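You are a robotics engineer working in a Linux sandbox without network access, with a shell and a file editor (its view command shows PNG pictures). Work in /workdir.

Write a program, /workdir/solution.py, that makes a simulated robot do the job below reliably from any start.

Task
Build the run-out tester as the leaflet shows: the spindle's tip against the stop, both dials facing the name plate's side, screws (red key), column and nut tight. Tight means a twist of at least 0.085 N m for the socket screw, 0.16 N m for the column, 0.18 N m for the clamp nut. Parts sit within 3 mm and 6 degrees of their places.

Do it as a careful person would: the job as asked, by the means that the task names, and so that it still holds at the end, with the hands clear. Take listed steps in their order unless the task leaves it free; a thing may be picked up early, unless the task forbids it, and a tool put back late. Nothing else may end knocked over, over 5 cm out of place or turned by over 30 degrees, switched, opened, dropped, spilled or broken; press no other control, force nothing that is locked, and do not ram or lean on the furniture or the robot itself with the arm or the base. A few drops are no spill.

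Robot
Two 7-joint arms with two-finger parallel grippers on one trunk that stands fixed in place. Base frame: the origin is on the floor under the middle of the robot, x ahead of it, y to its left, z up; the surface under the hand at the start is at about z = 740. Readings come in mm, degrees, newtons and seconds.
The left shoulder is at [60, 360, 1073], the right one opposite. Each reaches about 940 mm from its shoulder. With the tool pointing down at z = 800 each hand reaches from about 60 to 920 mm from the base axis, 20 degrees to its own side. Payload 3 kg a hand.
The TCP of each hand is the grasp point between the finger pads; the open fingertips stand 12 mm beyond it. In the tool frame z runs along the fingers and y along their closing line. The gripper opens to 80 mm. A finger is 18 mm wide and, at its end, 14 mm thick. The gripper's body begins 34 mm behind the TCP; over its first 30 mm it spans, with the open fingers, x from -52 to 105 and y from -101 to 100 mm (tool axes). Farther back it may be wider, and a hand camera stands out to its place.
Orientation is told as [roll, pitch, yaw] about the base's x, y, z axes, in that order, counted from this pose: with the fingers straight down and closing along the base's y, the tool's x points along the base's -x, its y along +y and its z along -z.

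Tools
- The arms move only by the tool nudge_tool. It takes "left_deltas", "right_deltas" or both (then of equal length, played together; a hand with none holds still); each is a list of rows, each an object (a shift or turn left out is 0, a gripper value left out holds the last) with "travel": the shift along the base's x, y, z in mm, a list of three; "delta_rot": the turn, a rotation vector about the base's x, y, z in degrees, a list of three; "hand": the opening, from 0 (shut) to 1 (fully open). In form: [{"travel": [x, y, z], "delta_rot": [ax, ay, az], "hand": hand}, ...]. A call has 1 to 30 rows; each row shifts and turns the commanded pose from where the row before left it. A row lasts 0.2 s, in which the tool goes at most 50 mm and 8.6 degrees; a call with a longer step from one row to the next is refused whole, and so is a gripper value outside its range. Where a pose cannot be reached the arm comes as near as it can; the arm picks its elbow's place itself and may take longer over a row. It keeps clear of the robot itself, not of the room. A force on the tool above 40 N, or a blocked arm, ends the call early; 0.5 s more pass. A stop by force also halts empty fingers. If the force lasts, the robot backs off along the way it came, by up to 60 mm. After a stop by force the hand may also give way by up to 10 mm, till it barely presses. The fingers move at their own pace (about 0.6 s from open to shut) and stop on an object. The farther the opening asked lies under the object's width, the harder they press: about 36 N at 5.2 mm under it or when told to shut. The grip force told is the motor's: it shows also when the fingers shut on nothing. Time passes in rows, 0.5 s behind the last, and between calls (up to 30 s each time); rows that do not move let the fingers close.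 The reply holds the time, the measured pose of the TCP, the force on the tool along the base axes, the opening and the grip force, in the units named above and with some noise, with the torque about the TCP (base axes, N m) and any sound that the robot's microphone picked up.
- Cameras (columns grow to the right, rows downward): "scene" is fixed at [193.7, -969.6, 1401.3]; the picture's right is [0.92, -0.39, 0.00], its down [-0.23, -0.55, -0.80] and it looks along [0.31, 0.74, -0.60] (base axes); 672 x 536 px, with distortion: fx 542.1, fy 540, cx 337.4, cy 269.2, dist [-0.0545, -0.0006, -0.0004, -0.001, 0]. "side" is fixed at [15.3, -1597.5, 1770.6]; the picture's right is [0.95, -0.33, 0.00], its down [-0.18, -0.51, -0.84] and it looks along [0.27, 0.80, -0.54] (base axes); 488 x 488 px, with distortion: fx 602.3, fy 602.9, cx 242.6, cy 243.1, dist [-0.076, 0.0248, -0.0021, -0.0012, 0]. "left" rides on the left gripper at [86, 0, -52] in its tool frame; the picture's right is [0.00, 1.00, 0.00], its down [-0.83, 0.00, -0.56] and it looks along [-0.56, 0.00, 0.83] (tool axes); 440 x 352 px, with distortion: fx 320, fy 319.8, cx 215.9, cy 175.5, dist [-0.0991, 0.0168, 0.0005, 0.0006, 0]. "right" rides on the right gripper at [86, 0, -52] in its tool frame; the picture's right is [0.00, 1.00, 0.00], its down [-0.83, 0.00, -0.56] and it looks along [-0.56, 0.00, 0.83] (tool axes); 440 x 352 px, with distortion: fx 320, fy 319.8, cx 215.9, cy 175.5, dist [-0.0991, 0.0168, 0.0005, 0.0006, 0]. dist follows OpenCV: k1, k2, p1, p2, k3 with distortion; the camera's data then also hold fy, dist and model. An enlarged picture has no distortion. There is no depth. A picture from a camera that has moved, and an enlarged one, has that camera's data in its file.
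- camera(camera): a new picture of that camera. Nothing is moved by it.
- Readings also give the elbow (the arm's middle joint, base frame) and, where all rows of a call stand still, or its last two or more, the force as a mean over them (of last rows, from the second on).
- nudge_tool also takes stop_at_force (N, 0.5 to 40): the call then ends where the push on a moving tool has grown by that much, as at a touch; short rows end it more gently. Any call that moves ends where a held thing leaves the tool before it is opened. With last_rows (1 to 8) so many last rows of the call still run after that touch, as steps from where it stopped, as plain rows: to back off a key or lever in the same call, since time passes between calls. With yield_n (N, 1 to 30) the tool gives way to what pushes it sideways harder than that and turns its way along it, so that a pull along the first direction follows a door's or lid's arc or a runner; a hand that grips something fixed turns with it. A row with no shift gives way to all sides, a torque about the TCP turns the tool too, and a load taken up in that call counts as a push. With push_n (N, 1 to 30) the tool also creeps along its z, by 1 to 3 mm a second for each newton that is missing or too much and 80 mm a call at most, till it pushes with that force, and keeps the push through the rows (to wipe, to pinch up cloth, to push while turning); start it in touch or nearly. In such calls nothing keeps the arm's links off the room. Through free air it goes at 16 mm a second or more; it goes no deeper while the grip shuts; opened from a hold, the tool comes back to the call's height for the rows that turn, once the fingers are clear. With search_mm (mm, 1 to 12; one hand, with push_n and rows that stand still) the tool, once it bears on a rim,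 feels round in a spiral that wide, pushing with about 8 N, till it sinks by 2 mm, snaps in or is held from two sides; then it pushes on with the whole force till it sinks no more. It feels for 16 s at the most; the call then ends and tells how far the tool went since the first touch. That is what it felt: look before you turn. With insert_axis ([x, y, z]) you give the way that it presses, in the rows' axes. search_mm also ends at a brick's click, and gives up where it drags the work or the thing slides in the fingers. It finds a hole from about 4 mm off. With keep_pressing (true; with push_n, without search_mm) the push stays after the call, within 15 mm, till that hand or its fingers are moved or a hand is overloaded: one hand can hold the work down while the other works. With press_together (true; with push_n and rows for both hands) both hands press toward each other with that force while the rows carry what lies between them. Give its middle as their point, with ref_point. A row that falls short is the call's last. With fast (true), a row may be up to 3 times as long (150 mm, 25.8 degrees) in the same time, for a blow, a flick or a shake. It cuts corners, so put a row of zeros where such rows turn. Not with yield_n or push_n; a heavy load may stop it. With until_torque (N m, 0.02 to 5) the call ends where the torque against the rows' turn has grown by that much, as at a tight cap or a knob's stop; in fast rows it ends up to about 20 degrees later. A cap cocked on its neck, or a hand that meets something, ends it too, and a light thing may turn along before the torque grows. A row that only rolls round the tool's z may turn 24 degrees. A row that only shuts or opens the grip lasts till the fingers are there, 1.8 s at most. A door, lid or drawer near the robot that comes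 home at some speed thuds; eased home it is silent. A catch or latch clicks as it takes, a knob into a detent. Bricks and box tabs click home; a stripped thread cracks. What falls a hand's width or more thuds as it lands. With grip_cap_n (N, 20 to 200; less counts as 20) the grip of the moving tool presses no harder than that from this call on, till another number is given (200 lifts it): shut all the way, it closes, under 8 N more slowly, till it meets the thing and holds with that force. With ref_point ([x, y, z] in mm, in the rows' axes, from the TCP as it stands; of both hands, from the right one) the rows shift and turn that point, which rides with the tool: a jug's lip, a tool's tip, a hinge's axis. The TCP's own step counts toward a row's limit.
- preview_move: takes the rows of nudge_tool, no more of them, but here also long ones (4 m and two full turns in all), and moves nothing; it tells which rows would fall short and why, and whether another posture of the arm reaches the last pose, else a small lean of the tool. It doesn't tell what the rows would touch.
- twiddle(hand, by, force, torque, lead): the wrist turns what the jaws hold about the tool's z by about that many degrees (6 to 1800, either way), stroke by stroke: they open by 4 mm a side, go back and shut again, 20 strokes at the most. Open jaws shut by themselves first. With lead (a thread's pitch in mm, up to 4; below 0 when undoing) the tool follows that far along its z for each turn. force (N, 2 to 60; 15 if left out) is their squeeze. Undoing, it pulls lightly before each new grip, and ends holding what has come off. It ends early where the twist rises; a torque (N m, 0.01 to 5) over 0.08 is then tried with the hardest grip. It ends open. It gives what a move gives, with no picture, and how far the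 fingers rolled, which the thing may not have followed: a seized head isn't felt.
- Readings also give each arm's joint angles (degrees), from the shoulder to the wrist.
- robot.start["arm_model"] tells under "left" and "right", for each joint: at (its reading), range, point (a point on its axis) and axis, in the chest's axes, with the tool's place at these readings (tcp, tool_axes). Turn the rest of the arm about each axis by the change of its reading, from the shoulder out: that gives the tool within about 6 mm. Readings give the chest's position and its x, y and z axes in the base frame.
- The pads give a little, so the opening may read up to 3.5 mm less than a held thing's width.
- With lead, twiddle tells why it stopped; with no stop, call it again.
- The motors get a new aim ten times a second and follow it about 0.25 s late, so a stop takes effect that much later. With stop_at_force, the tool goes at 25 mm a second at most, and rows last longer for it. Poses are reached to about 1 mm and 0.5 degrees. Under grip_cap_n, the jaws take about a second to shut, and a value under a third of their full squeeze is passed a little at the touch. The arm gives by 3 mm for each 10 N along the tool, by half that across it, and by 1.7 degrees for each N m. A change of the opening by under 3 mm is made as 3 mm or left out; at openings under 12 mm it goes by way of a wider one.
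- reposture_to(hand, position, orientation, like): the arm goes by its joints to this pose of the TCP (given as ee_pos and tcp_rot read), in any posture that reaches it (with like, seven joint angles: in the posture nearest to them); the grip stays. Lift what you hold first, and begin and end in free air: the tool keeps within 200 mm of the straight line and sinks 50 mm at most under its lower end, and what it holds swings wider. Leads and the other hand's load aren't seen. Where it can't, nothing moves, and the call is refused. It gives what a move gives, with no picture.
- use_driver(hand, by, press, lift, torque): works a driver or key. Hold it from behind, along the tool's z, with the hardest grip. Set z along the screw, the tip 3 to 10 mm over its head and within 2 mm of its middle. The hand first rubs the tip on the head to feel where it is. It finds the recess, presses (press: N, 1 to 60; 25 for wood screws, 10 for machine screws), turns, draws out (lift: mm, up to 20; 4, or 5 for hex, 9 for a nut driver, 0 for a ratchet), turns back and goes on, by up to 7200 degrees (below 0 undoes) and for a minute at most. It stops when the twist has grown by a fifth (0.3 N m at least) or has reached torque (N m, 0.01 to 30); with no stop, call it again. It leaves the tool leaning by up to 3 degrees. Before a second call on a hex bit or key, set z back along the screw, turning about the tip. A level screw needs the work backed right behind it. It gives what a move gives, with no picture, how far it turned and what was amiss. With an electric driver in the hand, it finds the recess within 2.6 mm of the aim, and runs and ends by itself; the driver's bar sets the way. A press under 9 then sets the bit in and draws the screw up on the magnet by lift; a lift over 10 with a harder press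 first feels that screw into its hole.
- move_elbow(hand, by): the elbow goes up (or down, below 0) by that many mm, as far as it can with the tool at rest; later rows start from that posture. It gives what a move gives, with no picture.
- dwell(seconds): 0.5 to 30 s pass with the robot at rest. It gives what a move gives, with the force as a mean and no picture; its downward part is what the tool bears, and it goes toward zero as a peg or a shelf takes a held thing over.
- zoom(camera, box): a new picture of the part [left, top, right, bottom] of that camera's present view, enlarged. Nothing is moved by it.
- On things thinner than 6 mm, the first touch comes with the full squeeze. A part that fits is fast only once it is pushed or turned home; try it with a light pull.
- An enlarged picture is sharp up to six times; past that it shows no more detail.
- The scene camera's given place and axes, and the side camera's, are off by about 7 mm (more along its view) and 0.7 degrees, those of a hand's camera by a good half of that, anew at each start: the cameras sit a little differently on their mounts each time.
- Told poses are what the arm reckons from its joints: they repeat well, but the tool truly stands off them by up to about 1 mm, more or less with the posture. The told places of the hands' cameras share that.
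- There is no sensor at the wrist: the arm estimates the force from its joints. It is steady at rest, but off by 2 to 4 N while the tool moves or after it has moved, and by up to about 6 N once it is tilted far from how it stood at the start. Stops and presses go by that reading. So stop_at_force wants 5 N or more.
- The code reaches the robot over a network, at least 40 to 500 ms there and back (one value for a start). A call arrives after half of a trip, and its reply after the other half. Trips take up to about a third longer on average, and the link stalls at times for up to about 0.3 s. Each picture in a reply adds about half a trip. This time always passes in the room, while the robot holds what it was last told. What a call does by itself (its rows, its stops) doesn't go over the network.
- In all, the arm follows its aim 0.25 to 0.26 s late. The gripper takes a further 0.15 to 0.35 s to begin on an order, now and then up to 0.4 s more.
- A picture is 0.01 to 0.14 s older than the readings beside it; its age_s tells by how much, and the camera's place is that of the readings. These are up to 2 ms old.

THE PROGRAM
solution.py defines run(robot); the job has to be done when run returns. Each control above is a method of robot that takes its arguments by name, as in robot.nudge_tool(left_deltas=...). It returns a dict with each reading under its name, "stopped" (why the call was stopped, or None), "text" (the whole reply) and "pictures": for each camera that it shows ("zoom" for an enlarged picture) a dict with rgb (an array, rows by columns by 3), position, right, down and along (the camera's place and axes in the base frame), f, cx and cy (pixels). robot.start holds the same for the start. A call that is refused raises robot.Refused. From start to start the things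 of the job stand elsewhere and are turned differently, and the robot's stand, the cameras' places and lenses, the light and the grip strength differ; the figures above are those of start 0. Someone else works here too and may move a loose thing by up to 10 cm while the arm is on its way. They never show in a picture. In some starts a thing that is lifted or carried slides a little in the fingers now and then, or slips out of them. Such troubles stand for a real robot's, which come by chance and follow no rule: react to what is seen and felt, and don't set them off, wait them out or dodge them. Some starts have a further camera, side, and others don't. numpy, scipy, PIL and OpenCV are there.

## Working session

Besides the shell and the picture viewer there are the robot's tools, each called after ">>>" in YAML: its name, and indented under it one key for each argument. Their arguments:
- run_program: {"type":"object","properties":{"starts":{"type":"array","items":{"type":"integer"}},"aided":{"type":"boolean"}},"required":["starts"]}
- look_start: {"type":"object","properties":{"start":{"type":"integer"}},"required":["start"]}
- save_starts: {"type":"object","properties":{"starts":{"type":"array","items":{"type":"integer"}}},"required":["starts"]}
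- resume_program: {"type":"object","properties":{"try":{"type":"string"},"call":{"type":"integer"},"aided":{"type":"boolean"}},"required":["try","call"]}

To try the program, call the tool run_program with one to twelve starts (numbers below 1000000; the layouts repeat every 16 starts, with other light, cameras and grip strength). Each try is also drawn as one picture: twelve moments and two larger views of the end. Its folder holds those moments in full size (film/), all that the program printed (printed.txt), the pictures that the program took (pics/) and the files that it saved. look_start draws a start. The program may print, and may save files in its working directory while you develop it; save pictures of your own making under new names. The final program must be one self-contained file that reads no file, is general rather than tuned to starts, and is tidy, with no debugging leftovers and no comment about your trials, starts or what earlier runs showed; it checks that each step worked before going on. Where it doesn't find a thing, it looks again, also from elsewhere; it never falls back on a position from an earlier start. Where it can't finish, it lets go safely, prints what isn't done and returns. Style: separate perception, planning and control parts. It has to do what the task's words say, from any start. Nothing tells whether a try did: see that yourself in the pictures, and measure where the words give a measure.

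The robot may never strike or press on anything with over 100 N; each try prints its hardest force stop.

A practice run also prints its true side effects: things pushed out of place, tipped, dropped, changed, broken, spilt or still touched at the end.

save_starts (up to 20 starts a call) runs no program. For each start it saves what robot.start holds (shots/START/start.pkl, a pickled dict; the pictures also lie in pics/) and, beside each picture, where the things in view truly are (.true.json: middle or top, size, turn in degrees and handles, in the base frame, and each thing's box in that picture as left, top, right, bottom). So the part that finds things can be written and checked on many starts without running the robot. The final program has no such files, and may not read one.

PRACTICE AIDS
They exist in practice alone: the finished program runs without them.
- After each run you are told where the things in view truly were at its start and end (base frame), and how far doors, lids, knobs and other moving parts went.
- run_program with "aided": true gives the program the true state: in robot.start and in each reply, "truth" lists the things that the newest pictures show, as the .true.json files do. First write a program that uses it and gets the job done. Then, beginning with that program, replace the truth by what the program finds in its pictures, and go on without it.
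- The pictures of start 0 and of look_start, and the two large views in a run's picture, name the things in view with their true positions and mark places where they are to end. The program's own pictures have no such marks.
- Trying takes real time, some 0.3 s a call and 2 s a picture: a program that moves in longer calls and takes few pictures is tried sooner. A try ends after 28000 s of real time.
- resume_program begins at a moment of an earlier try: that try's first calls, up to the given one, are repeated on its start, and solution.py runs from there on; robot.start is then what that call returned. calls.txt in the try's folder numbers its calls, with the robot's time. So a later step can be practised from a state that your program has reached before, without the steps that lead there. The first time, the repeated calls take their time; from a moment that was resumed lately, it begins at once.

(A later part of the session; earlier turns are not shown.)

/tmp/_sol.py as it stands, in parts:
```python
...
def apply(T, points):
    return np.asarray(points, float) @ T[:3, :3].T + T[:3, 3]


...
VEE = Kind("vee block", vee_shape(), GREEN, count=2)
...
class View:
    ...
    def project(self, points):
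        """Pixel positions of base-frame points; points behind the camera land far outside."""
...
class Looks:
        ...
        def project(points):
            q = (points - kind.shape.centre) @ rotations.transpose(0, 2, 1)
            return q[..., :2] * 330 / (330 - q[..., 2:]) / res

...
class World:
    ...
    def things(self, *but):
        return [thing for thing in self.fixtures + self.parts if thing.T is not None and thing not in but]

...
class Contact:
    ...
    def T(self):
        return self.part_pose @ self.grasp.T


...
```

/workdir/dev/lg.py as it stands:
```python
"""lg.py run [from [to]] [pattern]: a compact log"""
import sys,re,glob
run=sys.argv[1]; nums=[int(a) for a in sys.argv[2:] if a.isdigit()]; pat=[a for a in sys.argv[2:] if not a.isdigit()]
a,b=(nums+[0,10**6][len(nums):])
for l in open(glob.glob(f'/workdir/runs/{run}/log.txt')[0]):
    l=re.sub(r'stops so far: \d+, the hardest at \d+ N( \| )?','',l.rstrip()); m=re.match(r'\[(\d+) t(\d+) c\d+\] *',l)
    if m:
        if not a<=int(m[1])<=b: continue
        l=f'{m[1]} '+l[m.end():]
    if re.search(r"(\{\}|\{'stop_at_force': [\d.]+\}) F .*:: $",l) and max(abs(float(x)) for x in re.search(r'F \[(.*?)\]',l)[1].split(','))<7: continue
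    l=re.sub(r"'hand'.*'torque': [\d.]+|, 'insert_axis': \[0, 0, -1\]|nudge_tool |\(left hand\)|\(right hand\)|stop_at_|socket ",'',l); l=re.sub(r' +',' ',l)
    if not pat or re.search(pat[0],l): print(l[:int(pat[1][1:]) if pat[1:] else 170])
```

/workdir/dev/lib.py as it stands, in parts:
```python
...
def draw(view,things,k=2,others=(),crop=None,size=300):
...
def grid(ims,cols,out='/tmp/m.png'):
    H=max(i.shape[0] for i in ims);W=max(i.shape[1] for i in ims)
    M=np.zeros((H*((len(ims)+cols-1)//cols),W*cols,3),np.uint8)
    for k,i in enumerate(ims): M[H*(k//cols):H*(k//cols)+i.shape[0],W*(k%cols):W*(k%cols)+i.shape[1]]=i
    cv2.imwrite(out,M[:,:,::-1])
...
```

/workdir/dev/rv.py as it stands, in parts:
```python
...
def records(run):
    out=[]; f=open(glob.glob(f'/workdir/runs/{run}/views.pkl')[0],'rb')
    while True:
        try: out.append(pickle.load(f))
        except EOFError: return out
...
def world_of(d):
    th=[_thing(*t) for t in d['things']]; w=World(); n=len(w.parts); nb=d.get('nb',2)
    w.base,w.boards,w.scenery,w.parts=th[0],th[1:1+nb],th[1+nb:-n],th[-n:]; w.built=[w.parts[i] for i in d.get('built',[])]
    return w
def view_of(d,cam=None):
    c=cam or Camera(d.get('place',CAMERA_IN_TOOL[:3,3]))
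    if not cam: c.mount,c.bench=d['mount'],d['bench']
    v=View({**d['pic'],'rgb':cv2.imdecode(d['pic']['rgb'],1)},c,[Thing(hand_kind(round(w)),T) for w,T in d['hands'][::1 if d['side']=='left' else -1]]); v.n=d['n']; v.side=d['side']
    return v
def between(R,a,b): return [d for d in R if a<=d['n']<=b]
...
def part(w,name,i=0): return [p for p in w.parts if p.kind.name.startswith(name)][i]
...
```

```bash
cd /workdir; ls -la --time-style=full-iso runs/041_*/log.txt | awk '{print substr($7,1,8),$9}'; for s in 96 97 98 99 100 101 102 104 109 111; do grep "=====" runs/041_start$s/log.txt | tail -1; done
```

```text
04:59:01 runs/041_start100/log.txt
05:10:32 runs/041_start101/log.txt
04:57:57 runs/041_start102/log.txt
04:39:32 runs/041_start104/log.txt
04:44:38 runs/041_start109/log.txt
05:10:40 runs/041_start111/log.txt
04:49:12 runs/041_start96/log.txt
04:15:10 runs/041_start97/log.txt
05:01:10 runs/041_start98/log.txt
04:57:40 runs/041_start99/log.txt
[1036 t1716 c183] ===== inspect  79min
[601 t1023 c123] ===== put column 45min
[1304 t2147 c187] ===== inspect  91min
[1156 t1891 c205] ===== inspect  87min
[1179 t1965 c230] ===== inspect  88min
[1565 t2904 c740] ===== put spindle 97min
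[1039 t1675 c161] ===== inspect  88min
[1011 t1552 c127] ===== inspect  69min
[1021 t1686 c144] ===== inspect  74min
[1346 t2099 c243] ===== inspect  100min
```

```bash
cd /workdir; python dev/lg.py 041_start97 544 600 . x220 | grep -v "refit\|confirm .* False\|offset\|shows .* True" | head -30; echo; python dev/lg.py 041_start101 470 1700 . x190 | grep -v "refit\|confirm .* False\|offset" | head -90
```

```text
544 ===== put column 42min
549 confirm column True 1.14 None [457.0, -292.4, 761.6] z[0.1, 0.99, -0.08] yaw10
549 plan column 8.5 r w18 o30 lean5 c0.7 G[6.0, 0.0, 62.0] | l w8 o20 lean0 c0.0 G[0.0, 0.0, 87.0] | HO lean52 [480. -90. 860.]
553 sight 1.22 [-0.2 0.5 -1.2] 0.2
556 gripped w 17.6 missed [ 0.1 -0.5 0.4] F [0.6 0.5 0.3]
558 in_hand 0.58 [-0.2, 0.0, -0.8] [-0. -0.2 -0. ]
563 in_hand 0.48 [0.5, 0.1, -0.0] [-0. -0.4 0.1]
566 sight 0.52 [-0. -0.6 0.1] 1.1
569 gripped w 7.6 missed [ 0.3 -0. -0.1] F [-0.6 1.7 1.8]
574 in_hand 0.55 [-0.0, -0.0, -0.8] [-0. -0.2 -0. ]
574 pass_on None
574 ! put no place was found for the column
574 ===== put column 44min
574 pass_on None
574 ! put no place was found for the column
587 ===== put column 44min
587 pass_on None
588 ! put no place was found for the column
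588 ===== put column 45min
588 pass_on None
588 ! put no place was found for the column
600 ===== put column 45min
600 pass_on None

492 sweep [0.0406, 0.0641, 0.0239]
523 sweep [0.007, 0.0085, 0.0008]
767 confirm spindle True 0.60 None [297.0, -328.8, 764.1] z[0.04, -1.0, 0.02] yaw4
767 confirm spindle True 0.60 None [297.0, -328.8, 764.1] z[0.04, -1.0, 0.02] yaw4
805 sweep [0.0064, 0.0081, 0.001]
836 sweep [0.0403, 0.0653, 0.0247]
1191 ! put the spindle was not found
1195 shows guide rod True 0.67
1198 shows end stop True 0.65
1198 ===== put spindle 76min
1228 sweep [0.0387, 0.0644, 0.0252]
1261 sweep [0.0063, 0.0091, 0.0014]
1446 confirm spindle True 0.36 None [269.5, -228.0, 745.0] z[0.02, 1.0, 0.02] yaw-2
1464 plan spindle 4.3 r w12 o24 lean14 c1.4 G[8.0, 0.0, 129.0] | r w12 o24 lean15 c0.6 G[8.0, 0.0, 129.0]
1469 ! alarm the spindle is not where it was
1469 ! sight the spindle is not where it was
1469 ! put the spindle is not where it was
1469 ===== put spindle 92min
1482 confirm spindle True 0.59 None [294.8, -297.5, 762.5] z[-0.06, -1.0, -0.05] yaw-6
1482 confirm spindle True 0.59 None [294.8, -297.5, 762.5] z[-0.06, -1.0, -0.05] yaw-6
1482 plan spindle 5.0 l w8 o20 lean23 c1.6 G[6.0, 0.0, 78.0] | l w8 o20 lean15 c0.4 G[6.0, 0.0, 78.0]
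1489 ! alarm the spindle is not where it was
1489 ! sight the spindle is not where it was
1489 ! put the spindle is not where it was
1493 shows guide rod True 0.42
1496 shows end stop True 0.67
1496 ===== put spindle 93min
1538 sweep [0.0071, 0.0082, 0.0005]
1561 confirm spindle True 0.56 None [399.5, 55.4, 777.1] z[-0.54, 0.84, -0.07] yaw38
1561 confirm spindle True 0.56 [443. 3. 758.] [399.5, 55.4, 777.1] z[-0.54, 0.84, -0.07] yaw38
1561 plan spindle 4.2 l w8 o20 lean30 c1.2 G[10.0, 0.0, 84.0] | l w8 o20 lean0 c1.1 G[10.0, 0.0, 84.0]
1565 ! alarm the spindle is not where it was
1565 ! sight the spindle is not where it was
1565 ! put the spindle is not where it was
1565 ===== put spindle 97min
1605 end MB 312 grip 33.3 base [425.7, 63.4, 762.1] z[-0.0, 0.0, 1.0] yaw-59
```

```bash
cd /workdir; python dev/lg.py 041_start101 380 492 . x190 | grep -v "offset" | head -50
```

```text
382 shows guide rod True 0.51
382 ===== put end stop 27min
384 refit vee b 0.36 [0. 0. 0.] [0. 0. 0.]
387 confirm end stop True 1.21 None [470.8, 345.8, 783.0] z[-0.0, 0.0, 1.0] yaw-88
387 plan end stop 0.3 l w12 o24 lean0 c0.1 G[0.0, 0.0, 44.0] | l w12 o24 lean0 c0.2 G[0.0, 0.0, 44.0]
391 sight 1.15 [-0.1 -0.6 0.5] 1.5
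394 gripped w 12.0 missed [-0. -0.3 -0.1] F [-1.3 0.1 1.3]
396 in_hand 0.57 [0.2, -0.1, 0.4] [-0.1 -1.5 -0. ]
402 in_hand 0.61 [0.7, 0.1, -0.8] [ 0.2 -0.5 0. ]
402 refit base 0.50 [ 0.5 0.4 -0.3] [-0.03 -0.25 -0.04]
405 l 9 {'force': 8.0} F [-0.2, 0.0, 0.4] Tz 0.02 w 12.0 z 805.1 yaw -59 :: stopped in row 4 : FORCE;
406 l 3 {'push_n': 12, 'search_mm': 4} F [-0.4, 0.1, -0.1] Tz -0.19 w 11.9 z 792.4 yaw -59 :: the left tool went since the first touch: [-2.4, 3.0, -0.2] | stopped in row 3 : it sank and bea
406 lowered [-2.4 2.6 1.2] [-0.4 -0.9 -0.1] F [-0.4 0.1 -0.1]
410 shows end stop True 0.72
410 ===== put spindle 29min
412 refit vee b 0.47 [0. 0. 0.] [0. 0. 0.]
415 confirm spindle True 0.96 None [556.5, 367.4, 770.0] z[-0.04, -1.0, 0.02] yaw-2
415 plan spindle 1.0 l w8 o20 lean14 c0.2 G[3.0, 0.0, 77.0] | l w8 o20 lean15 c0.5 G[3.0, 0.0, 77.0]
419 sight 0.63 [-0.5 1.4 0.5] 0.5
422 gripped w 7.1 missed [ 0.2 -0.9 0.2] F [-0.8 -0.1 0.6]
424 in_hand 0.50 [3.1, 0.0, 1.0] [-0.1 -7.1 0. ]
430 in_hand 0.51 [0.3, -0.1, -0.1] [-0. -0.7 0.1]
430 refit base 0.53 [-0.6 -0. 0.5] [ 0.09 0.1 -0.06]
433 l 5 {'force': 8.0} F [-0.2, 1.7, 1.3] Tz -0.04 w 7.1 z 796.1 yaw -58 :: stopped in row 5 : FORCE;
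434 l 3 {'push_n': 12, 'search_mm': 4} F [2.5, -0.4, 8.4] Tz -0.3 w 7.3 z 792.1 yaw -58 :: the left tool went since the first touch: [-1.0, 1.0, -3.7]
434 lowered [-0.8 0.4 -0.6] [-0.7 -0.5 0.9] F [ 2.5 -0.4 8.4]
440 refit base 0.45 [ 0.3 -0.4 -0.6] [-0.02 0.05 -0.03]
443 refit base 0.39 [-0.5 -0.1 0.2] [ 0.02 -0.11 -0.03]
443 shows spindle False 0.29
446 refit base 0.36 [ 0.2 0.2 -0.1] [-0.06 0.2 0.01]
446 shows spindle False 0.33
446 shows spindle False 0.33
446 ! put the spindle does not sit in its place
446 ===== put spindle 31min
448 refit base 0.37 [0. 0. 0.] [0. 0. 0.]
448 ! alarm the vee board is not where it was
448 ! refit the vee board is not where it was
453 confirm spindle False 0.33 None [410.6, 45.4, 789.7] z[0.52, -0.85, -0.0] yaw15
459 refit vee b 0.36 [ 0.2 -0.2 -0.1] [-0.05 0.08 0.07]
459 find_again vee board [449.0, 371.4, 749.7] z[0.0, 0.0, 1.0] yaw-93
465 refit base 0.45 [0. 0. 0.] [0. 0. 0.]
465 refit vee b 0.33 [0. 0. 0.] [0. 0. 0.]
465 refit gauge 0.43 [0. 0. 0.] [0. 0. 0.]
472 confirm spindle False 0.33 [261. 197. 758.] False
475 refit base 0.47 [0. 0. 0.] [0. 0. 0.]
480 confirm spindle False 0.33 [ 331. -111. 758.] False
485 confirm spindle False 0.33 [ 251. -164. 758.] False
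492 sweep [0.0406, 0.0641, 0.0239]
```

```bash
cd /workdir; python dev/rv.py 041_start101:440:440:raw 041_start101:443:443:spindle 041_start101:446:446:spindle 041_start101:449:453:raw
```

```text
(no output)
```

View /tmp/m.png

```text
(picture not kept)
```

```bash
cd /workdir; cat src/35_fit.py src/40_search.py
```

```text
# ======================================================================================
# Perception: the fit of a thing's edges to pictures
# ======================================================================================

class Matches:
    """The picture edges that lie within reach (mm) of a thing's edge points in one view."""

    def __init__(self, view, thing, reach, others=(), stride=1):
        self.view, self.thing, T = view, thing, thing.T
        local, tangents = thing.shape.outline(apply(inverse(T), view.eye), stride)
        points = apply(T, local)
        seen = view.sees(points, others, thing)
        self.local, points, tangents = local[seen], points[seen], tangents[seen] @ T[:3, :3].T
        self.count, self.share = len(points), seen.mean() if len(seen) else 0.0
        if self.count < 4:
            return
        self.scale = view.scale(points.mean(0))
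        self.reach = max(2.0, reach * self.scale)
        self.pixels = view.project(points)
        self.normals = unit(view.project(points + 0.1 * tangents) - self.pixels)[:, ::-1] * (1, -1)
        step = max(1.0, self.reach / 8, self.scale / 4)
        steps = int(np.ceil(self.reach / step)) + 1
        strength, across = view.contrast(self.pixels, self.normals, steps, step)
        before, middle, after = strength[:, :-2], strength[:, 1:-1], strength[:, 2:]
        fine = 0.5 * (before - after) / np.minimum(before - 2 * middle + after, -1e-6)
        self.offsets = (np.arange(1 - steps, steps) + np.clip(fine, -0.5, 0.5)) * step
        self.quality = ((middle >= before) & (middle > after)) * edge_quality(middle, across[:, 1:-1])

    def residuals(self, T):
        """For each point: the way to the likeliest edge in pixels, and the weight of that edge."""
        moved = np.sum((self.view.project(apply(T, self.local)) - self.pixels) * self.normals, axis=1)
        ways = self.offsets - moved[:, None]
        weights = self.quality / (1 + (ways / (0.6 * self.reach)) ** 2) ** 2
        best = weights.argmax(axis=1)[:, None]
        return np.take_along_axis(ways, best, 1)[:, 0], np.take_along_axis(weights, best, 1)[:, 0]

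    def jacobian(self, T, about):
        """How the points move along their normals with a small shift and turn about a point."""
        points = apply(T, self.local)
        q = (points - self.view.eye) @ self.view.T[:3, :3]
        n = self.normals * self.view.f / q[:, 2:]
        g = np.column_stack([n, -np.sum(n * q[:, :2], axis=1) / q[:, 2]]) @ self.view.T[:3, :3].T
        return np.hstack([g, np.cross(points - about, g)])

    @property
    def trust(self):
        """The weight of one pixel of residual: neighbouring points err together, and so do the models."""
        return 0.25 / (0.4 ** 2 + (0.15 * self.scale) ** 2 + (0.12 * self.reach) ** 2)


@dataclass
class Prior:
    """A belief that a pose is near T: the doubts (mm, degrees) along and about the axes R, at the point held."""
    T: np.ndarray
    shift: tuple = (50, 50, 50)
    turn: tuple = (90, 90, 90)
    R: np.ndarray = field(default_factory=lambda: np.eye(3))
    held: np.ndarray = None

    def pull(self, T, pivot):
        """The stiffness, and the pull back to the belief, for a pose that turns about its own point pivot."""
        held = pivot if self.held is None else apply(inverse(self.T), self.held)
        H, lever = np.zeros((6, 6)), np.eye(6)
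        H[:3, :3] = self.R / np.square(self.shift) @ self.R.T
        H[3:, 3:] = self.R / np.radians(self.turn) ** 2 @ self.R.T
        lever[:3, 3:] = np.cross(T[:3, :3] @ (held - pivot), np.eye(3))
        back = np.concatenate([apply(self.T, held) - apply(T, held), np.radians(rotvec(self.T[:3, :3] @ T[:3, :3].T))])
        return lever.T @ H @ lever, lever.T @ H @ back


def lying_flat(T):
    return Prior(T, (50, 50, 0.4), (0.05, 0.05, 90))


def levelled(fixture):
    """The pose of the base or a board, without the lean and the lift that fitting has given it."""
    return pose((*fixture.T[:2, 3], BASE_Z if fixture.kind is BASE else BOARD_Z), turn(Z, heading(fixture.T[:3, 0])))


def fit(things, views, reaches, others=(), priors=None, cameras=(), stride=1):
    """Moves things, and the mounts of the cameras named, until their edges match the views."""
    priors = priors or [Prior(thing.T) for thing in things]
    size = 6 * (len(things) + len(cameras))
    block = lambda i: slice(6 * i, 6 * i + 6)
    for reach in reaches:
        matches = [(i, Matches(view, thing, reach, others, stride)) for i, thing in enumerate(things) for view in views]
        matches += [(None, Matches(view, view.hands[0], min(0.6 * reach + 0.1, 1.5)))
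                    for view in views if view.camera in cameras]
        for _ in range(3):
            H, g = np.zeros((size, size)), np.zeros(size)
            for i, m in matches:
                if m.count >= 4:
                    T, J = m.thing.T, np.zeros((m.count, size))
                    if i is not None:
                        J[:, block(i)] = m.jacobian(T, m.thing.centre)
                    if m.view.camera in cameras:
                        J[:, block(len(things) + cameras.index(m.view.camera))] = \
                            -m.jacobian(T, m.view.eye) @ np.kron(np.eye(2), m.view.T[:3, :3])
                    ways, weights = m.residuals(T)
                    weights = weights * m.trust * (1.0 if i is None else stride)
                    H += J.T @ (J * weights[:, None])
                    g += J.T @ (weights * ways)
            pulls = [prior.pull(thing.T, thing.shape.centre) for thing, prior in zip(things, priors)]
            pulls += [Prior(np.eye(4), (5, 5, 5), (0.5, 0.5, 0.5)).pull(camera.mount, 0 * Z) for camera in cameras]
            for i, (stiffness, pull) in enumerate(pulls):
                H[block(i), block(i)] += stiffness + np.diag([0.05] * 3 + [10.0] * 3)
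                g[block(i)] += pull
            steps = np.linalg.solve(H, g).reshape(-1, 6)
            for thing, step in zip(things, steps):
                thing.T = twisted(thing.T, step, thing.centre)
            for camera, step in zip(cameras, steps[len(things):]):
                camera.mount = camera.mount @ twisted(np.eye(4), step, 0 * Z)
            for view in views if cameras else ():
                view.place()


def edge_score(thing, views, others=(), stride=1):
    """From 0 to 1: how well the edges that should show do show; and how many views' worth of them that is."""
    matches = [m for m in (Matches(view, thing, 1.2, others, stride) for view in views) if m.count >= 4]
    shares = [m.share for m in matches]
    return sum(m.share * m.residuals(thing.T)[1].mean() for m in matches) / max(sum(shares), 1e-9), sum(shares)
# ======================================================================================
# Perception: the search for things whose place is not known
# ======================================================================================

FOUND = 0.3     # the least rating at which a thing counts as seen


def some(items, most):
    """At most so many of the items, evenly picked."""
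    return items[np.linspace(0, len(items) - 1, min(len(items), most)).astype(int)]


def directions(count):
    """Unit vectors spread evenly over the sphere."""
    k = np.arange(count) + 0.5
    z = 1 - 2 * k / count
    return np.column_stack([np.sqrt(1 - z * z) * np.cos(2.39996 * k), np.sqrt(1 - z * z) * np.sin(2.39996 * k), z])


def cell_size(kind):
    return 1.0 if kind.shape.radius < 13 else 1.5 if kind.shape.radius < 35 else 2.0


@lru_cache(maxsize=None)
def usual_looks(kind):
    """The mean length of the edges, and the mean area, that a thing shows."""
    looks = [Looks(kind, kind.shape.centre + 330 * eye, 1.5 * cell_size(kind)) for eye in directions(20)]
    return np.mean([(look.length, look.area) for look in looks], axis=0)


class Looks:
    """How a shape looks from one eye, as points: edges, coloured spots, and a halo of other colours.

    A pattern's score is weights @ values + bias: the more it shows of what is there, the higher."""

    def __init__(self, kind, eye, cell, ceiling=np.inf):
        shape = kind.shape
        edges, tangents = shape.outline(eye)
        flat = (edges - shape.centre) @ frame(eye - shape.centre, X)[:, :2]
        apart = np.sort(np.unique(np.floor(flat / cell), axis=0, return_index=True)[1])
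        edges, tangents = edges[apart], tangents[apart]
        spots, normals, colours, areas = shape.face(eye)
        halo = shape.halo(eye, edges, tangents, cell)
        e, s, h = (some(np.flatnonzero(np.abs(points[:, 2]) < ceiling), most) for points, most in
                   ((edges, 110 if shape.radius > 100 else 70), (spots, 36), (halo, 24)))
        self.points = np.vstack([edges[e], spots[s], halo[h]])
        self.tangents, self.normals = tangents[e], normals[s]
        self.colours = DIRECTIONS + np.concatenate([colours[s], np.full(len(h), kind.colour)])
        self.length, self.area = len(edges) * cell, areas.sum()
        self.weights = np.concatenate([np.full(len(e), 1 / max(len(e), 1)), areas[s] / areas[s].sum(),
                                       np.full(len(h), -1 / max(len(h), 1))]).astype(np.float32)
        self.parts = np.repeat([0, 1, 2], [len(e), len(s), len(h)])

    def scaled(self, kind, power=0.8):
        """The weights and the bias of the score."""
        length, area = (np.array([self.length, self.area]) / usual_looks(kind)) ** power
        return (self.weights * np.array([length, area, 0.4], np.float32)[self.parts]), -0.3 * length - 0.45 * area

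    def cells(self, project):
        """The layer and the place of each point, for a projection onto a patch."""
        at = project(self.points)
        along = project(self.points[:len(self.tangents)] + 0.1 * self.tangents) - at[..., :len(self.tangents), :]
        colours = np.broadcast_to(self.colours, (*at.shape[:-2], len(self.colours)))
        return np.concatenate([direction_layer(along), colours], axis=-1), at


def sliding(layers, reach, stride=1):
    """A function that scores a pattern at the shifts within reach (cells) of the layers' middle."""
    reach = np.broadcast_to(reach, 2)
    windows = np.lib.stride_tricks.sliding_window_view(layers, tuple(2 * reach[::-1] + 1), axis=(1, 2))
    room = np.array(windows.shape[2:0:-1]) - 1
    windows = windows[..., ::stride, ::stride]

    def scores(numbers, cells, weights):
        u, v = np.clip(np.rint(cells).astype(int) + room // 2, 0, room).T
        return (weights @ windows[numbers, v, u].reshape(len(u), -1)).reshape(windows.shape[3:])

    return scores


def distinct(candidates, kind, most, distance, angle):
    """The best of (score, pose) pairs, without those that are much like a better one."""
    kept = []
    for score, T in sorted(candidates, key=lambda c: -c[0]):
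        if len(kept) < most and all(d > distance or a > angle for d, a in (unlike(kind, T, K) for _, K in kept)):
            kept.append((score, T))
    return kept


def unlike(kind, A, B):
    """How far apart two poses of a thing are in mm and degrees, as far as it shows."""
    distance = float(np.linalg.norm(apply(A, kind.shape.centre) - apply(B, kind.shape.centre)))
    return distance, min(angle_between(A[:3, 2], C[:3, 2]) if kind.round else gap(A, C)[1] for C in kind.likenesses(B))


def over(fixture, points):
    """Which points lie over the base or a board."""
    half = (98, 73) if fixture.kind is BASE else (133, 153)
    return (np.abs(apply(inverse(fixture.T), points)[..., :2]) < half).all(axis=-1)


def height_over(fixtures, points):
    """How far some points can sink till one meets the bench, the base or a board."""
    tops = [thing for thing in fixtures if thing.kind in (BASE, VEE_BOARD, GAUGE_BOARD)]
    floor = np.select([over(thing, points) for thing in tops], [levelled(thing)[2, 3] for thing in tops], TABLE_Z)
    return (points[:, 2] - floor).min()


def at_rest(kind, R):
    """The rotation nearest to R in which a part can lie."""
    down, bottoms = -R[2], kind.shape.bottoms
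    if kind.round:
        bottoms = np.column_stack([np.outer(np.hypot(*bottoms.T[:2]), unit(down[:2] + 1e-9)), bottoms[:, 2]])
    return aligning(R @ bottoms[np.argmax(bottoms @ down)], -Z) @ R


def laid(kind, T):
    """A part's pose, turned about its middle till it can lie so."""
    return pose(apply(T, kind.shape.centre), at_rest(kind, T[:3, :3])) @ pose(-kind.shape.centre)


def ground_layers(views, z, res):
    """The views redrawn on a level over the whole bench and blended, with the pose of the middle cell."""
    T = pose((600, 0, z))
    patches = [Patch(view, view.colours(), view.silhouette(view.hands, 14), T, res, (int(750 / res), int(1000 / res)))
               for view in views]
    weights = [patch.valid * np.float32(view.scale(T[:3, 3]) ** 2) for patch, view in zip(patches, views)]
    return (sum(p.layers * w for p, w in zip(patches, weights)) + 0.25e-6) / (sum(weights) + 1e-6), T


def find_mount(views):
    """Gives a camera the offset at which the marks on its hand's fingers best fit some of its wide views."""
    steps = np.arange(-10.5, 10.6, 0.7)
    offsets = np.array(list(itertools.product(steps, steps, 1.8 * steps)))
    votes = np.zeros(len(offsets))
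    for view in views:
        hand, half = view.hands[0], np.array([230, 120])
        patch = Patch(view, view.colours(), np.zeros(view.size[::-1]), hand.T @ pose(9 * X, frame(X, Y)), 0.35, half)
        marks, tangents = hand.shape.outline(apply(inverse(hand.T), view.eye))
        marks, tangents = apply(hand.T, marks), tangents @ hand.T[:3, :3].T
        layers = direction_layer(patch.cells(marks + 0.1 * tangents) - patch.cells(marks))
        shifts = offsets @ view.T[:3, :3].T
        for mark, layer in zip(marks, layers):
            u, v = np.clip(np.rint(patch.cells(mark - shifts)).astype(int) + half, 0, 2 * half).T
            votes += patch.layers[layer, v, u]
    views[0].camera.mount = views[0].camera.mount @ pose(offsets[np.argmax(votes)])
    for view in views:
        view.place()


def find_fixture(kind, views, z, yaws, taken=()):
    """A large thing that stands flat at height z, away from those taken; or None."""
    res, reach = 4.0, np.array([110, 170])
    layers, middle = ground_layers(views, z, res)
    looks = Looks(kind, 2000 * Z, 12.0, ceiling=50 if kind is LEAFLET else 15)
    x, y = np.meshgrid(*(middle[i, 3] + res * np.arange(-n, n + 1) for i, n in enumerate(reach)))
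    free = np.all([np.hypot(x - other.T[0, 3], y - other.T[1, 3]) > 150 for other in taken], axis=0)
    slide, rough = sliding(layers, reach), []
    for yaw in yaws:
        R = turn(Z, yaw)
        scores = free * slide(*looks.cells(lambda p: (p @ R.T)[:, :2] / res), looks.weights)
        k = np.unravel_index(scores.argmax(), scores.shape)
        rough.append((scores[k], pose((x[k], y[k], z), R)))
    things = [Thing(kind, T, score) for score, T in distinct(rough, kind, 3, 25, 20) if score > 0.5]
    for thing in things:
        fit([thing], views, (14, 9, 6), taken, [lying_flat(thing.T)], stride=2)
< truncated lines 288-298 >
....findContours(blue, cv2.RETR_EXTERNAL, cv2.CHAIN_APPROX_SIMPLE)[0]:
            outline = view.on_level(contour[:, 0], TABLE_Z + 25)[:, :2]
            if outline[:, 0].mean() > beyond and cv2.contourArea(outline.astype(np.float32)) > 8000:
                outlines.append(outline)
    if not outlines:
        return None
    centre = np.vstack(outlines).mean(0)
    spread = np.vstack(outlines) - centre
    heap = [np.column_stack([share * spread, np.full(len(spread), z)]) for share, z in ((1.05, 0), (0.5, 85))]
    return Thing(Kind("rag", Shape(8, SOFT).solid(np.vstack(heap)), SOFT), pose((*centre, TABLE_Z)))


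def identify(things, kinds, views):
    """Settles which of some oblong things is of which kind, and which way round each lies."""
    def best_way(thing, kind):
        ways = [Thing(kind, thing.T @ spin(Z, yaw)) for yaw in (0, 180)]
        return max(((edge_score(way, views)[0], way) for way in ways), key=lambda rated: rated[0])

    options = [[best_way(thing, kind) for thing, kind in zip(order, kinds)] for order in itertools.permutations(things)]
    return [way for _, way in max(options, key=lambda option: sum(score for score, _ in option))]


@lru_cache(maxsize=None)
def patterns(kind):
    """The kind's patterns in a patch from all sides: (rotation in the patch's axes, bias, layers, cells, weights)."""
    res, radius = cell_size(kind), kind.shape.radius
    if kind.round:
        tilts = np.radians(np.arange(0, 181, 10))
        eyes = np.column_stack([np.sin(tilts), 0 * tilts, np.cos(tilts)])
    else:
        eyes = directions(170)
    rolls = np.array([turn(Z, a) for a in np.linspace(0, 360, int(np.clip(2.2 * radius / res, 24, 60)), endpoint=False)])
    found = []
    for eye in eyes:
        looks = Looks(kind, kind.shape.centre + 330 * eye, 1.5 * res)
        weights, bias = looks.scaled(kind)
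        rotations = rolls @ frame(eye, Z).T

        def project(points):
            q = (points - kind.shape.centre) @ rotations.transpose(0, 2, 1)
            return q[..., :2] * 330 / (330 - q[..., 2:]) / res

        layers, cells = looks.cells(project)
        found += [(R, bias, *pattern, weights) for R, *pattern in zip(rotations, layers.astype(np.int8), cells.astype(np.float16))]
    return found


class Evidence:
    """Some views, and what in them is not explained by the things that are already known."""

    def __init__(self, views, fixtures, known):
        self.views, self.things = views, list(fixtures)
        boards = [thing for thing in fixtures if thing.kind.colour == WOOD]
        self.colours = [view.colours(boards) for view in views]
        self.covered = [view.silhouette(view.hands, 3) for view in views]
        for view, colours in zip(views, self.colours):
            self.discount(view, colours, fixtures, known)
        for thing in known:
            self.explain(thing)

    @staticmethod
    def discount(view, colours, fixtures, known):
        """Takes out what only looks like a part: the grey fixtures, the base's dark sides, and holes."""
        grey = [thing for thing in fixtures if thing.kind.colour == GREY]
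        colours[view.silhouette(grey, 1), LIGHT] = 0.3
        dark, top = view.silhouette(grey, 2).astype(np.uint8), np.zeros(view.size[::-1], np.uint8)
        for thing in fixtures:
            pixels = lambda points: np.rint(view.project(apply(thing.T, points))).astype(np.int32)
            if thing.kind is BASE:
                cv2.fillConvexPoly(top, pixels(rectangle((-97, 97), (-72, 72), 0)), 1)
                dark[top > 0] = 0
            for centre, radius in thing.shape.holes:
                cv2.circle(dark, pixels(centre).tolist(), int(min(radius * view.scale(apply(thing.T, centre)) + 2, 99)), 1, -1)
        colours[dark > 0, DARK] *= 0.3
        bare = (top > 0) & ~view.silhouette(known + view.hands, 2)
        if bare.sum() > 1500:
            colours[bare, LIGHT] = 0.2 + 0.7 * view.stands_out(bare) * np.clip(1 - colours[bare, GREEN:WOOD].sum(axis=1), 0, 1)

    def explain(self, thing):
        self.things.append(thing)
        for view, colours in zip(self.views, self.colours):
            colours[view.silhouette([thing], 1), :WOOD] *= 0.2

    def heed(self, changes):
        """Lets only what has changed in each view count as a part, and that a little even if its colour is off."""
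        for colours, change in zip(self.colours, changes):
            colours[..., :WOOD] = change[..., None] * (0.25 + colours[..., :WOOD])

    def places(self, kind, allowed, most):
        """Where blobs of the kind's colour and size lie, the plainest first."""
        size = np.sqrt(usual_looks(kind)[1])
        found = []
        for view, colours, covered in zip(self.views, self.colours, self.covered):
            sigma = float(np.clip(0.3 * size * view.scale(view.on_level([view.c], BOARD_Z)[0]), 1.5, 40))
            image = colours[..., kind.colour] * ~covered
            blobs = cv2.GaussianBlur(image, (0, 0), sigma) - cv2.GaussianBlur(image, (0, 0), 3 * sigma)
            v, u = np.nonzero((blobs == cv2.dilate(blobs, np.ones((int(2 * sigma) | 1,) * 2, np.uint8))) & (blobs > 0.05))
            if len(u):
                points = view.on_level(np.column_stack([u, v]), BOARD_Z + 8)
                keep = allowed(points)
                found += zip(blobs[v, u][keep], points[keep])
        merged = []
        for strength, point in sorted(found, key=lambda f: -f[0]):
            near = [m for m in merged if np.linalg.norm(m[1] / m[0] - point) < 0.45 * kind.shape.radius + 6]
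            if near:
                near[0][:] = near[0][0] + strength, near[0][1] + strength * point
            else:
                merged.append([strength, strength * point])
        return [total / strength for strength, total in sorted(merged, key=lambda m: -m[0])[:most]]

    def patch(self, number, point, res, half):
        """A view's patch that faces its camera; what stands in front of the point's level is blanked out."""
        view = self.views[number]
        patch = Patch(view, self.colours[number], self.covered[number], pose(point, frame(view.eye - point, X)), res, half)
        sight = patch.points.reshape(-1, 3) - view.eye
        level = view.eye + sight * ((point[2] + 4 - view.eye[2]) / np.minimum(sight[:, 2:], -1e-3))
        patch.blank(~view.sees(level, self.things).reshape(patch.valid.shape))
        return patch

    def guesses(self, kind, point):
        """Rough rated poses of a thing near a point: its patterns are slid over each view, and the views vote."""
        res, shape = cell_size(kind), kind.shape
        reach = 2 * int((0.5 * shape.radius + 14) / res / 2)
        patches = [self.patch(i, point, res, int(shape.radius / res) + reach + 4)
                   for i, view in enumerate(self.views) if view.inside(view.project(point), 3)]
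        patches = sorted(patches, key=lambda patch: -patch.valid.mean())[:3]
        if not patches:
            return []
        rotations = np.array([R for R, *_ in patterns(kind)])
        tried = patches[0].T[:3, :3] @ rotations
        signature = lambda R: R[:, :, 2] if kind.round else R.reshape(-1, 9)
        steps = np.arange(-reach, reach + 1, 1.5) * res
        centres = point + np.array(list(itertools.product(steps, steps, steps[::2] * 1.3)))
        centres = centres[(centres[:, 2] > TABLE_Z) & (np.linalg.norm(centres - point, axis=1) < 1.1 * reach * res)]
        votes = []
        for patch in patches:
            slide = sliding(patch.layers, reach, 2)
            scores = np.array([slide(*pattern).ravel() + np.float32(bias) for _, bias, *pattern in patterns(kind)])
            nearest = cKDTree(signature(patch.T[:3, :3] @ rotations)).query(signature(tried))[1]
            u, v = np.clip(np.rint((patch.cells(centres) + reach) / 2).astype(int), 0, reach).T
            votes.append((scores[nearest], v * (reach + 1) + u))

        def placed(k):
            lowest = ((shape.corners - shape.centre) @ tried[k, 2]).min() + centres[:, 2]
            total = sum(scores[k, cell] for scores, cell in votes) / len(votes)
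            total -= 0.02 * np.maximum(TABLE_Z - 2 - lowest, 0) + 0.004 * np.maximum(lowest - BOARD_Z - 2, 0)
            return total.max(), pose(centres[total.argmax()], tried[k]) @ pose(-shape.centre)

        hopeful = np.argsort(-sum(scores.max(axis=1) for scores, _ in votes))[:1200]
        return distinct(sorted(map(placed, hopeful), key=lambda rated: -rated[0])[:60], kind, 7, 4, 17)

    def rate(self, thing, expected=False):
        """How well a thing at its pose explains the views (1 is very well); and how many views' worth show it.

        A pose that shows more of the thing rates higher, unless the thing is expected to be just there."""
        total = shares = 0.0
        for view, colours in zip(self.views, self.colours):
            matches = Matches(view, thing, 1.0, self.things)
            if matches.count < 4:
                continue
            looks = Looks(thing.kind, apply(inverse(thing.T), view.eye), 1.5 * cell_size(thing.kind))
            weights, bias = looks.scaled(thing.kind, 0.0 if expected else 0.8)
            points = apply(thing.T, looks.points[looks.parts > 0])
            seen = view.sees(points, self.things)
            u, v = np.rint(view.project(points[seen])).astype(int).T
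            paint = np.where(looks.parts[looks.parts > 0] == 1, 0.7, 0.1)
            paint[seen] = colours[v, u, looks.colours[seen] - DIRECTIONS]
            upright = np.flatnonzero(np.abs(looks.normals @ thing.T[2, :3]) < 0.1)
            mirrors = upright[looks.colours[upright] == DIRECTIONS + LIGHT]       # they show the bench's colours
            paint[mirrors] = np.maximum(paint[mirrors], 0.55 * (abs(thing.T[2, 2]) > 0.95))
            edges = np.full(len(looks.tangents), 1.6 * matches.residuals(thing.T)[1].mean())
            total += matches.share * (weights @ np.concatenate([edges, paint]) + bias)
            shares += matches.share
        sunk = max([TABLE_Z - apply(thing.T, thing.shape.corners)[:, 2].min()] +
                   [overlap(thing, other) for other in self.things if other.kind.shape.radius > 100 and not stowed(thing, other)])
        afloat = 0 if expected else min([apply(thing.T, thing.shape.corners)[:, 2].min() - TABLE_Z] +
                                        [-overlap(thing, other) for other in self.things])
        return total / (shares + 1e-9) - 0.08 * max(sunk - 2, 0) - 0.04 * np.clip(afloat - 5, 0, 15), shares

    def settle(self, kind, T, expected=False, doubts=((5, 5, 5), (15, 15, 15))):
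        """The rating and the pose of a thing that is fitted from T on."""
        thing = Thing(kind, T)
        fit([thing], self.views, (4, 3, 2, 1.2), self.things, [Prior(T, *doubts)], stride=2)
        score, share = self.rate(thing, expected)
        return score * min(1.0, share / 0.8), thing.T

    def settle_lying(self, kind, T):
        """The same for a thing that is taken to rest on what is under it; it is then found from farther off."""
        thing = Thing(kind, laid(kind, T))
        thing.T = shifted(thing.T, -height_over(self.things, apply(thing.T, kind.shape.corners)) * Z)
        fit([thing], self.views, (8, 5, 3), self.things, [Prior(thing.T, (8, 8, 0.3), (0.4, 0.4, 15))], stride=2)
        return self.settle(kind, thing.T, doubts=((3, 3, 1.5), (3, 3, 8)))

    def polish(self, kind, score, T):
        """Tries turned and shifted copies of a fitted pose, for as long as one of them fits better."""
        middle = pose(KEY_HANDLE * Z if kind is KEY else kind.shape.centre)
        turns = [spin(axis, a) for axis in ((X, Y) if kind.round else (X, Y, Z)) for a in (-25, 25, 180)]
        turns += [spin(Z, a) for a in (-55, 55, -90, 90, -130, 130) if kind is DIAL]
        turns += [spin(X, a) for a in range(15, 360, 15) if kind is KEY]
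        turns += [pose(length * Z) for length in (-28, -14, -7, 7, 14, 28) if kind in (ROD, SPINDLE)]
        while True:
            best = max((self.settle(kind, T @ middle @ S @ inverse(middle)) for S in turns), key=lambda rated: rated[0])
            if best[0] < score + 0.02:
                return score, kind.likenesses(T)[0]
            score, T = best

    def search(self, kind, allowed, hints=(), most=4):
        """Rated poses of things of a kind, the best first. Hints are poses that are likely."""
        rated = [(score + 0.7, T) for score, T in (self.settle(kind, T, True, PLAY_IN_HOLDER) for T in hints) if score > FOUND]
        if len(rated) < kind.count:
            rough = [guess for point in self.places(kind, allowed, most) for guess in self.guesses(kind, point)]
            fitted = [settle(kind, T) for _, T in distinct(rough, kind, 3 * most + 2, 3, 12)
                      for settle in (self.settle, self.settle_lying)]
            apart = distinct(fitted, kind, kind.count + 1, 0.5 * kind.shape.radius, 180)
            rated += [self.polish(kind, *entry) for entry in apart if entry[0] > FOUND - 0.15]
        return rated

    def find(self, things, allowed, hints=lambda kind: (), most=3):
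        """Gives poses to as many of the things as it can, to the surest first."""
        for colour in dict.fromkeys(thing.kind.colour for thing in things):
            for attempt in range(2):
                missing = [thing for thing in things if thing.kind.colour == colour and thing.T is None]
                pool = [(score, kind, T) for kind in dict.fromkeys(thing.kind for thing in missing)
                        for score, T in self.search(kind, allowed, hints(kind), most + kind.count) if score > FOUND]
                if not self.accept(missing, pool):
                    break

    def accept(self, missing, pool):
        """Hands out rated poses, which must not run into each other; tells whether any was taken."""
        taken = False
        while pool:
            score, kind, T = max(pool, key=lambda entry: entry[0] + 0.2 * np.log(entry[1].shape.radius))
            thing = next(thing for thing in missing if thing.kind is kind and thing.T is None)
            thing.T, thing.score, taken = T, score, True
            self.explain(thing)
            wanted = {thing.kind for thing in missing if thing.T is None}
            pool = [(self.rate(Thing(k, P))[0] if overlap(Thing(k, P), thing) > -10 else s, k, P) for s, k, P in pool
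                    if k in wanted and overlap(Thing(k, P), thing) < 3]
            pool = [entry for entry in pool if entry[0] > FOUND]
        return taken


def overlap(thing, other):
    """How deep a thing lies in another."""
    if np.linalg.norm(thing.centre - other.centre) > thing.shape.radius + other.shape.radius:
        return -np.inf
    return -thing.distance_to(other)


def stowed(thing, fixture):
    """Whether a thing stands upright over a fixture, so that it may be in a hole or on a peg."""
    return thing.T[2, 2] > 0.98 and thing.kind not in (VEE, ARM, SPINDLE) and thing.centre[2] > fixture.T[2, 3] + 3
```

```bash
cd /workdir; cat > /tmp/t2.py <<'E'
import sys; sys.path.insert(0,'/workdir/dev')
from rv import *
R=records('041_start100'); ims=[]
for n in (771,791):
    d=between(R,n,n)[0]; w=world_of(d); v=view_of(d); p=part(w,'spindle')
    end=v.project(apply(p.T,120*Z)).astype(int)
    im=draw(v,[p]+[q for q in w.parts if q.kind is VEE],1,w.things())
    for I in (v.rgb,im):
        c=I[max(end[1]-50,0):end[1]+50,max(end[0]-70,0):end[0]+70]; ims.append(cv2.resize(c,(560,400),interpolation=cv2.INTER_CUBIC))
    print(n,[ (wd,T[:3,3].round(),T[:3,2].round(2),T[:3,0].round(2)) for wd,T in d['hands']])
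for d in between(R,754,809):
    print(d['n'],[ (T[:3,3].round().tolist(),T[:3,2].round(1).tolist(),T[:3,0].round(1).tolist()) for wd,T in d['hands']])
grid(ims,2)
E
python /tmp/t2.py
```

```text
771 [(27.1, array([540., 226., 897.]), array([-0.01, -1.  ,  0.  ]), array([ 0.81, -0.01,  0.58])), (34.6, array([ 340., -463., 1264.]), array([ 0.,  0., -1.]), array([ 0.42, -0.91, -0.  ]))]
791 [(39.9, array([ 340.,  462., 1263.]), array([-0.,  0., -1.]), array([-0.66, -0.75, -0.  ])), (26.8, array([540., -90., 940.]), array([-0.01,  1.  , -0.01]), array([0.58, 0.01, 0.82]))]
754 [([340.0, 462.0, 1264.0], [0.0, -0.0, -1.0], [-1.0, -0.1, -0.0]), ([528.0, -272.0, 828.0], [-0.0, 0.0, -1.0], [-1.0, 0.0, 0.0])]
760 [([340.0, 462.0, 1264.0], [0.0, -0.0, -1.0], [-1.0, -0.1, -0.0]), ([540.0, 180.0, 901.0], [-0.0, 1.0, -0.0], [-0.2, -0.0, -1.0])]
763 [([541.0, 271.0, 900.0], [-0.0, -1.0, 0.0], [0.8, 0.0, 0.6]), ([540.0, 180.0, 900.0], [0.0, 1.0, -0.0], [-0.2, -0.0, -1.0])]
771 [([540.0, 226.0, 897.0], [-0.0, -1.0, 0.0], [0.8, -0.0, 0.6]), ([340.0, -463.0, 1264.0], [0.0, 0.0, -1.0], [0.4, -0.9, -0.0])]
776 [([540.0, -180.0, 900.0], [0.0, -1.0, -0.0], [0.1, 0.0, 1.0]), ([340.0, -462.0, 1263.0], [0.0, 0.0, -1.0], [0.4, -0.9, -0.0])]
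779 [([540.0, -179.0, 900.0], [0.0, -1.0, -0.0], [0.1, -0.0, 1.0]), ([539.0, -270.0, 895.0], [0.0, 1.0, 0.1], [-1.0, 0.0, 0.1])]
787 [([340.0, 462.0, 1263.0], [0.0, 0.0, -1.0], [-0.7, -0.8, -0.0]), ([540.0, -225.0, 898.0], [0.0, 1.0, 0.0], [-1.0, 0.0, 0.1])]
791 [([340.0, 462.0, 1263.0], [-0.0, 0.0, -1.0], [-0.7, -0.8, -0.0]), ([540.0, -90.0, 940.0], [-0.0, 1.0, -0.0], [0.6, 0.0, 0.8])]
794 [([540.0, 0.0, 941.0], [-0.0, -1.0, -0.0], [0.6, -0.0, 0.8]), ([540.0, -90.0, 940.0], [-0.0, 1.0, -0.0], [0.6, 0.0, 0.8])]
802 [([541.0, -44.0, 940.0], [-0.0, -1.0, -0.0], [0.6, -0.0, 0.8]), ([340.0, -462.0, 1264.0], [-0.0, 0.0, -1.0], [-0.4, 0.9, 0.0])]
808 [([437.0, 120.0, 915.0], [0.0, 0.0, -1.0], [0.8, -0.6, 0.0]), ([340.0, -462.0, 1264.0], [-0.0, 0.0, -1.0], [-0.4, 0.9, 0.0])]
809 [([437.0, 120.0, 915.0], [0.0, 0.0, -1.0], [0.8, -0.6, 0.0]), ([340.0, -462.0, 1264.0], [-0.0, 0.0, -1.0], [-0.4, 0.9, 0.0])]
```

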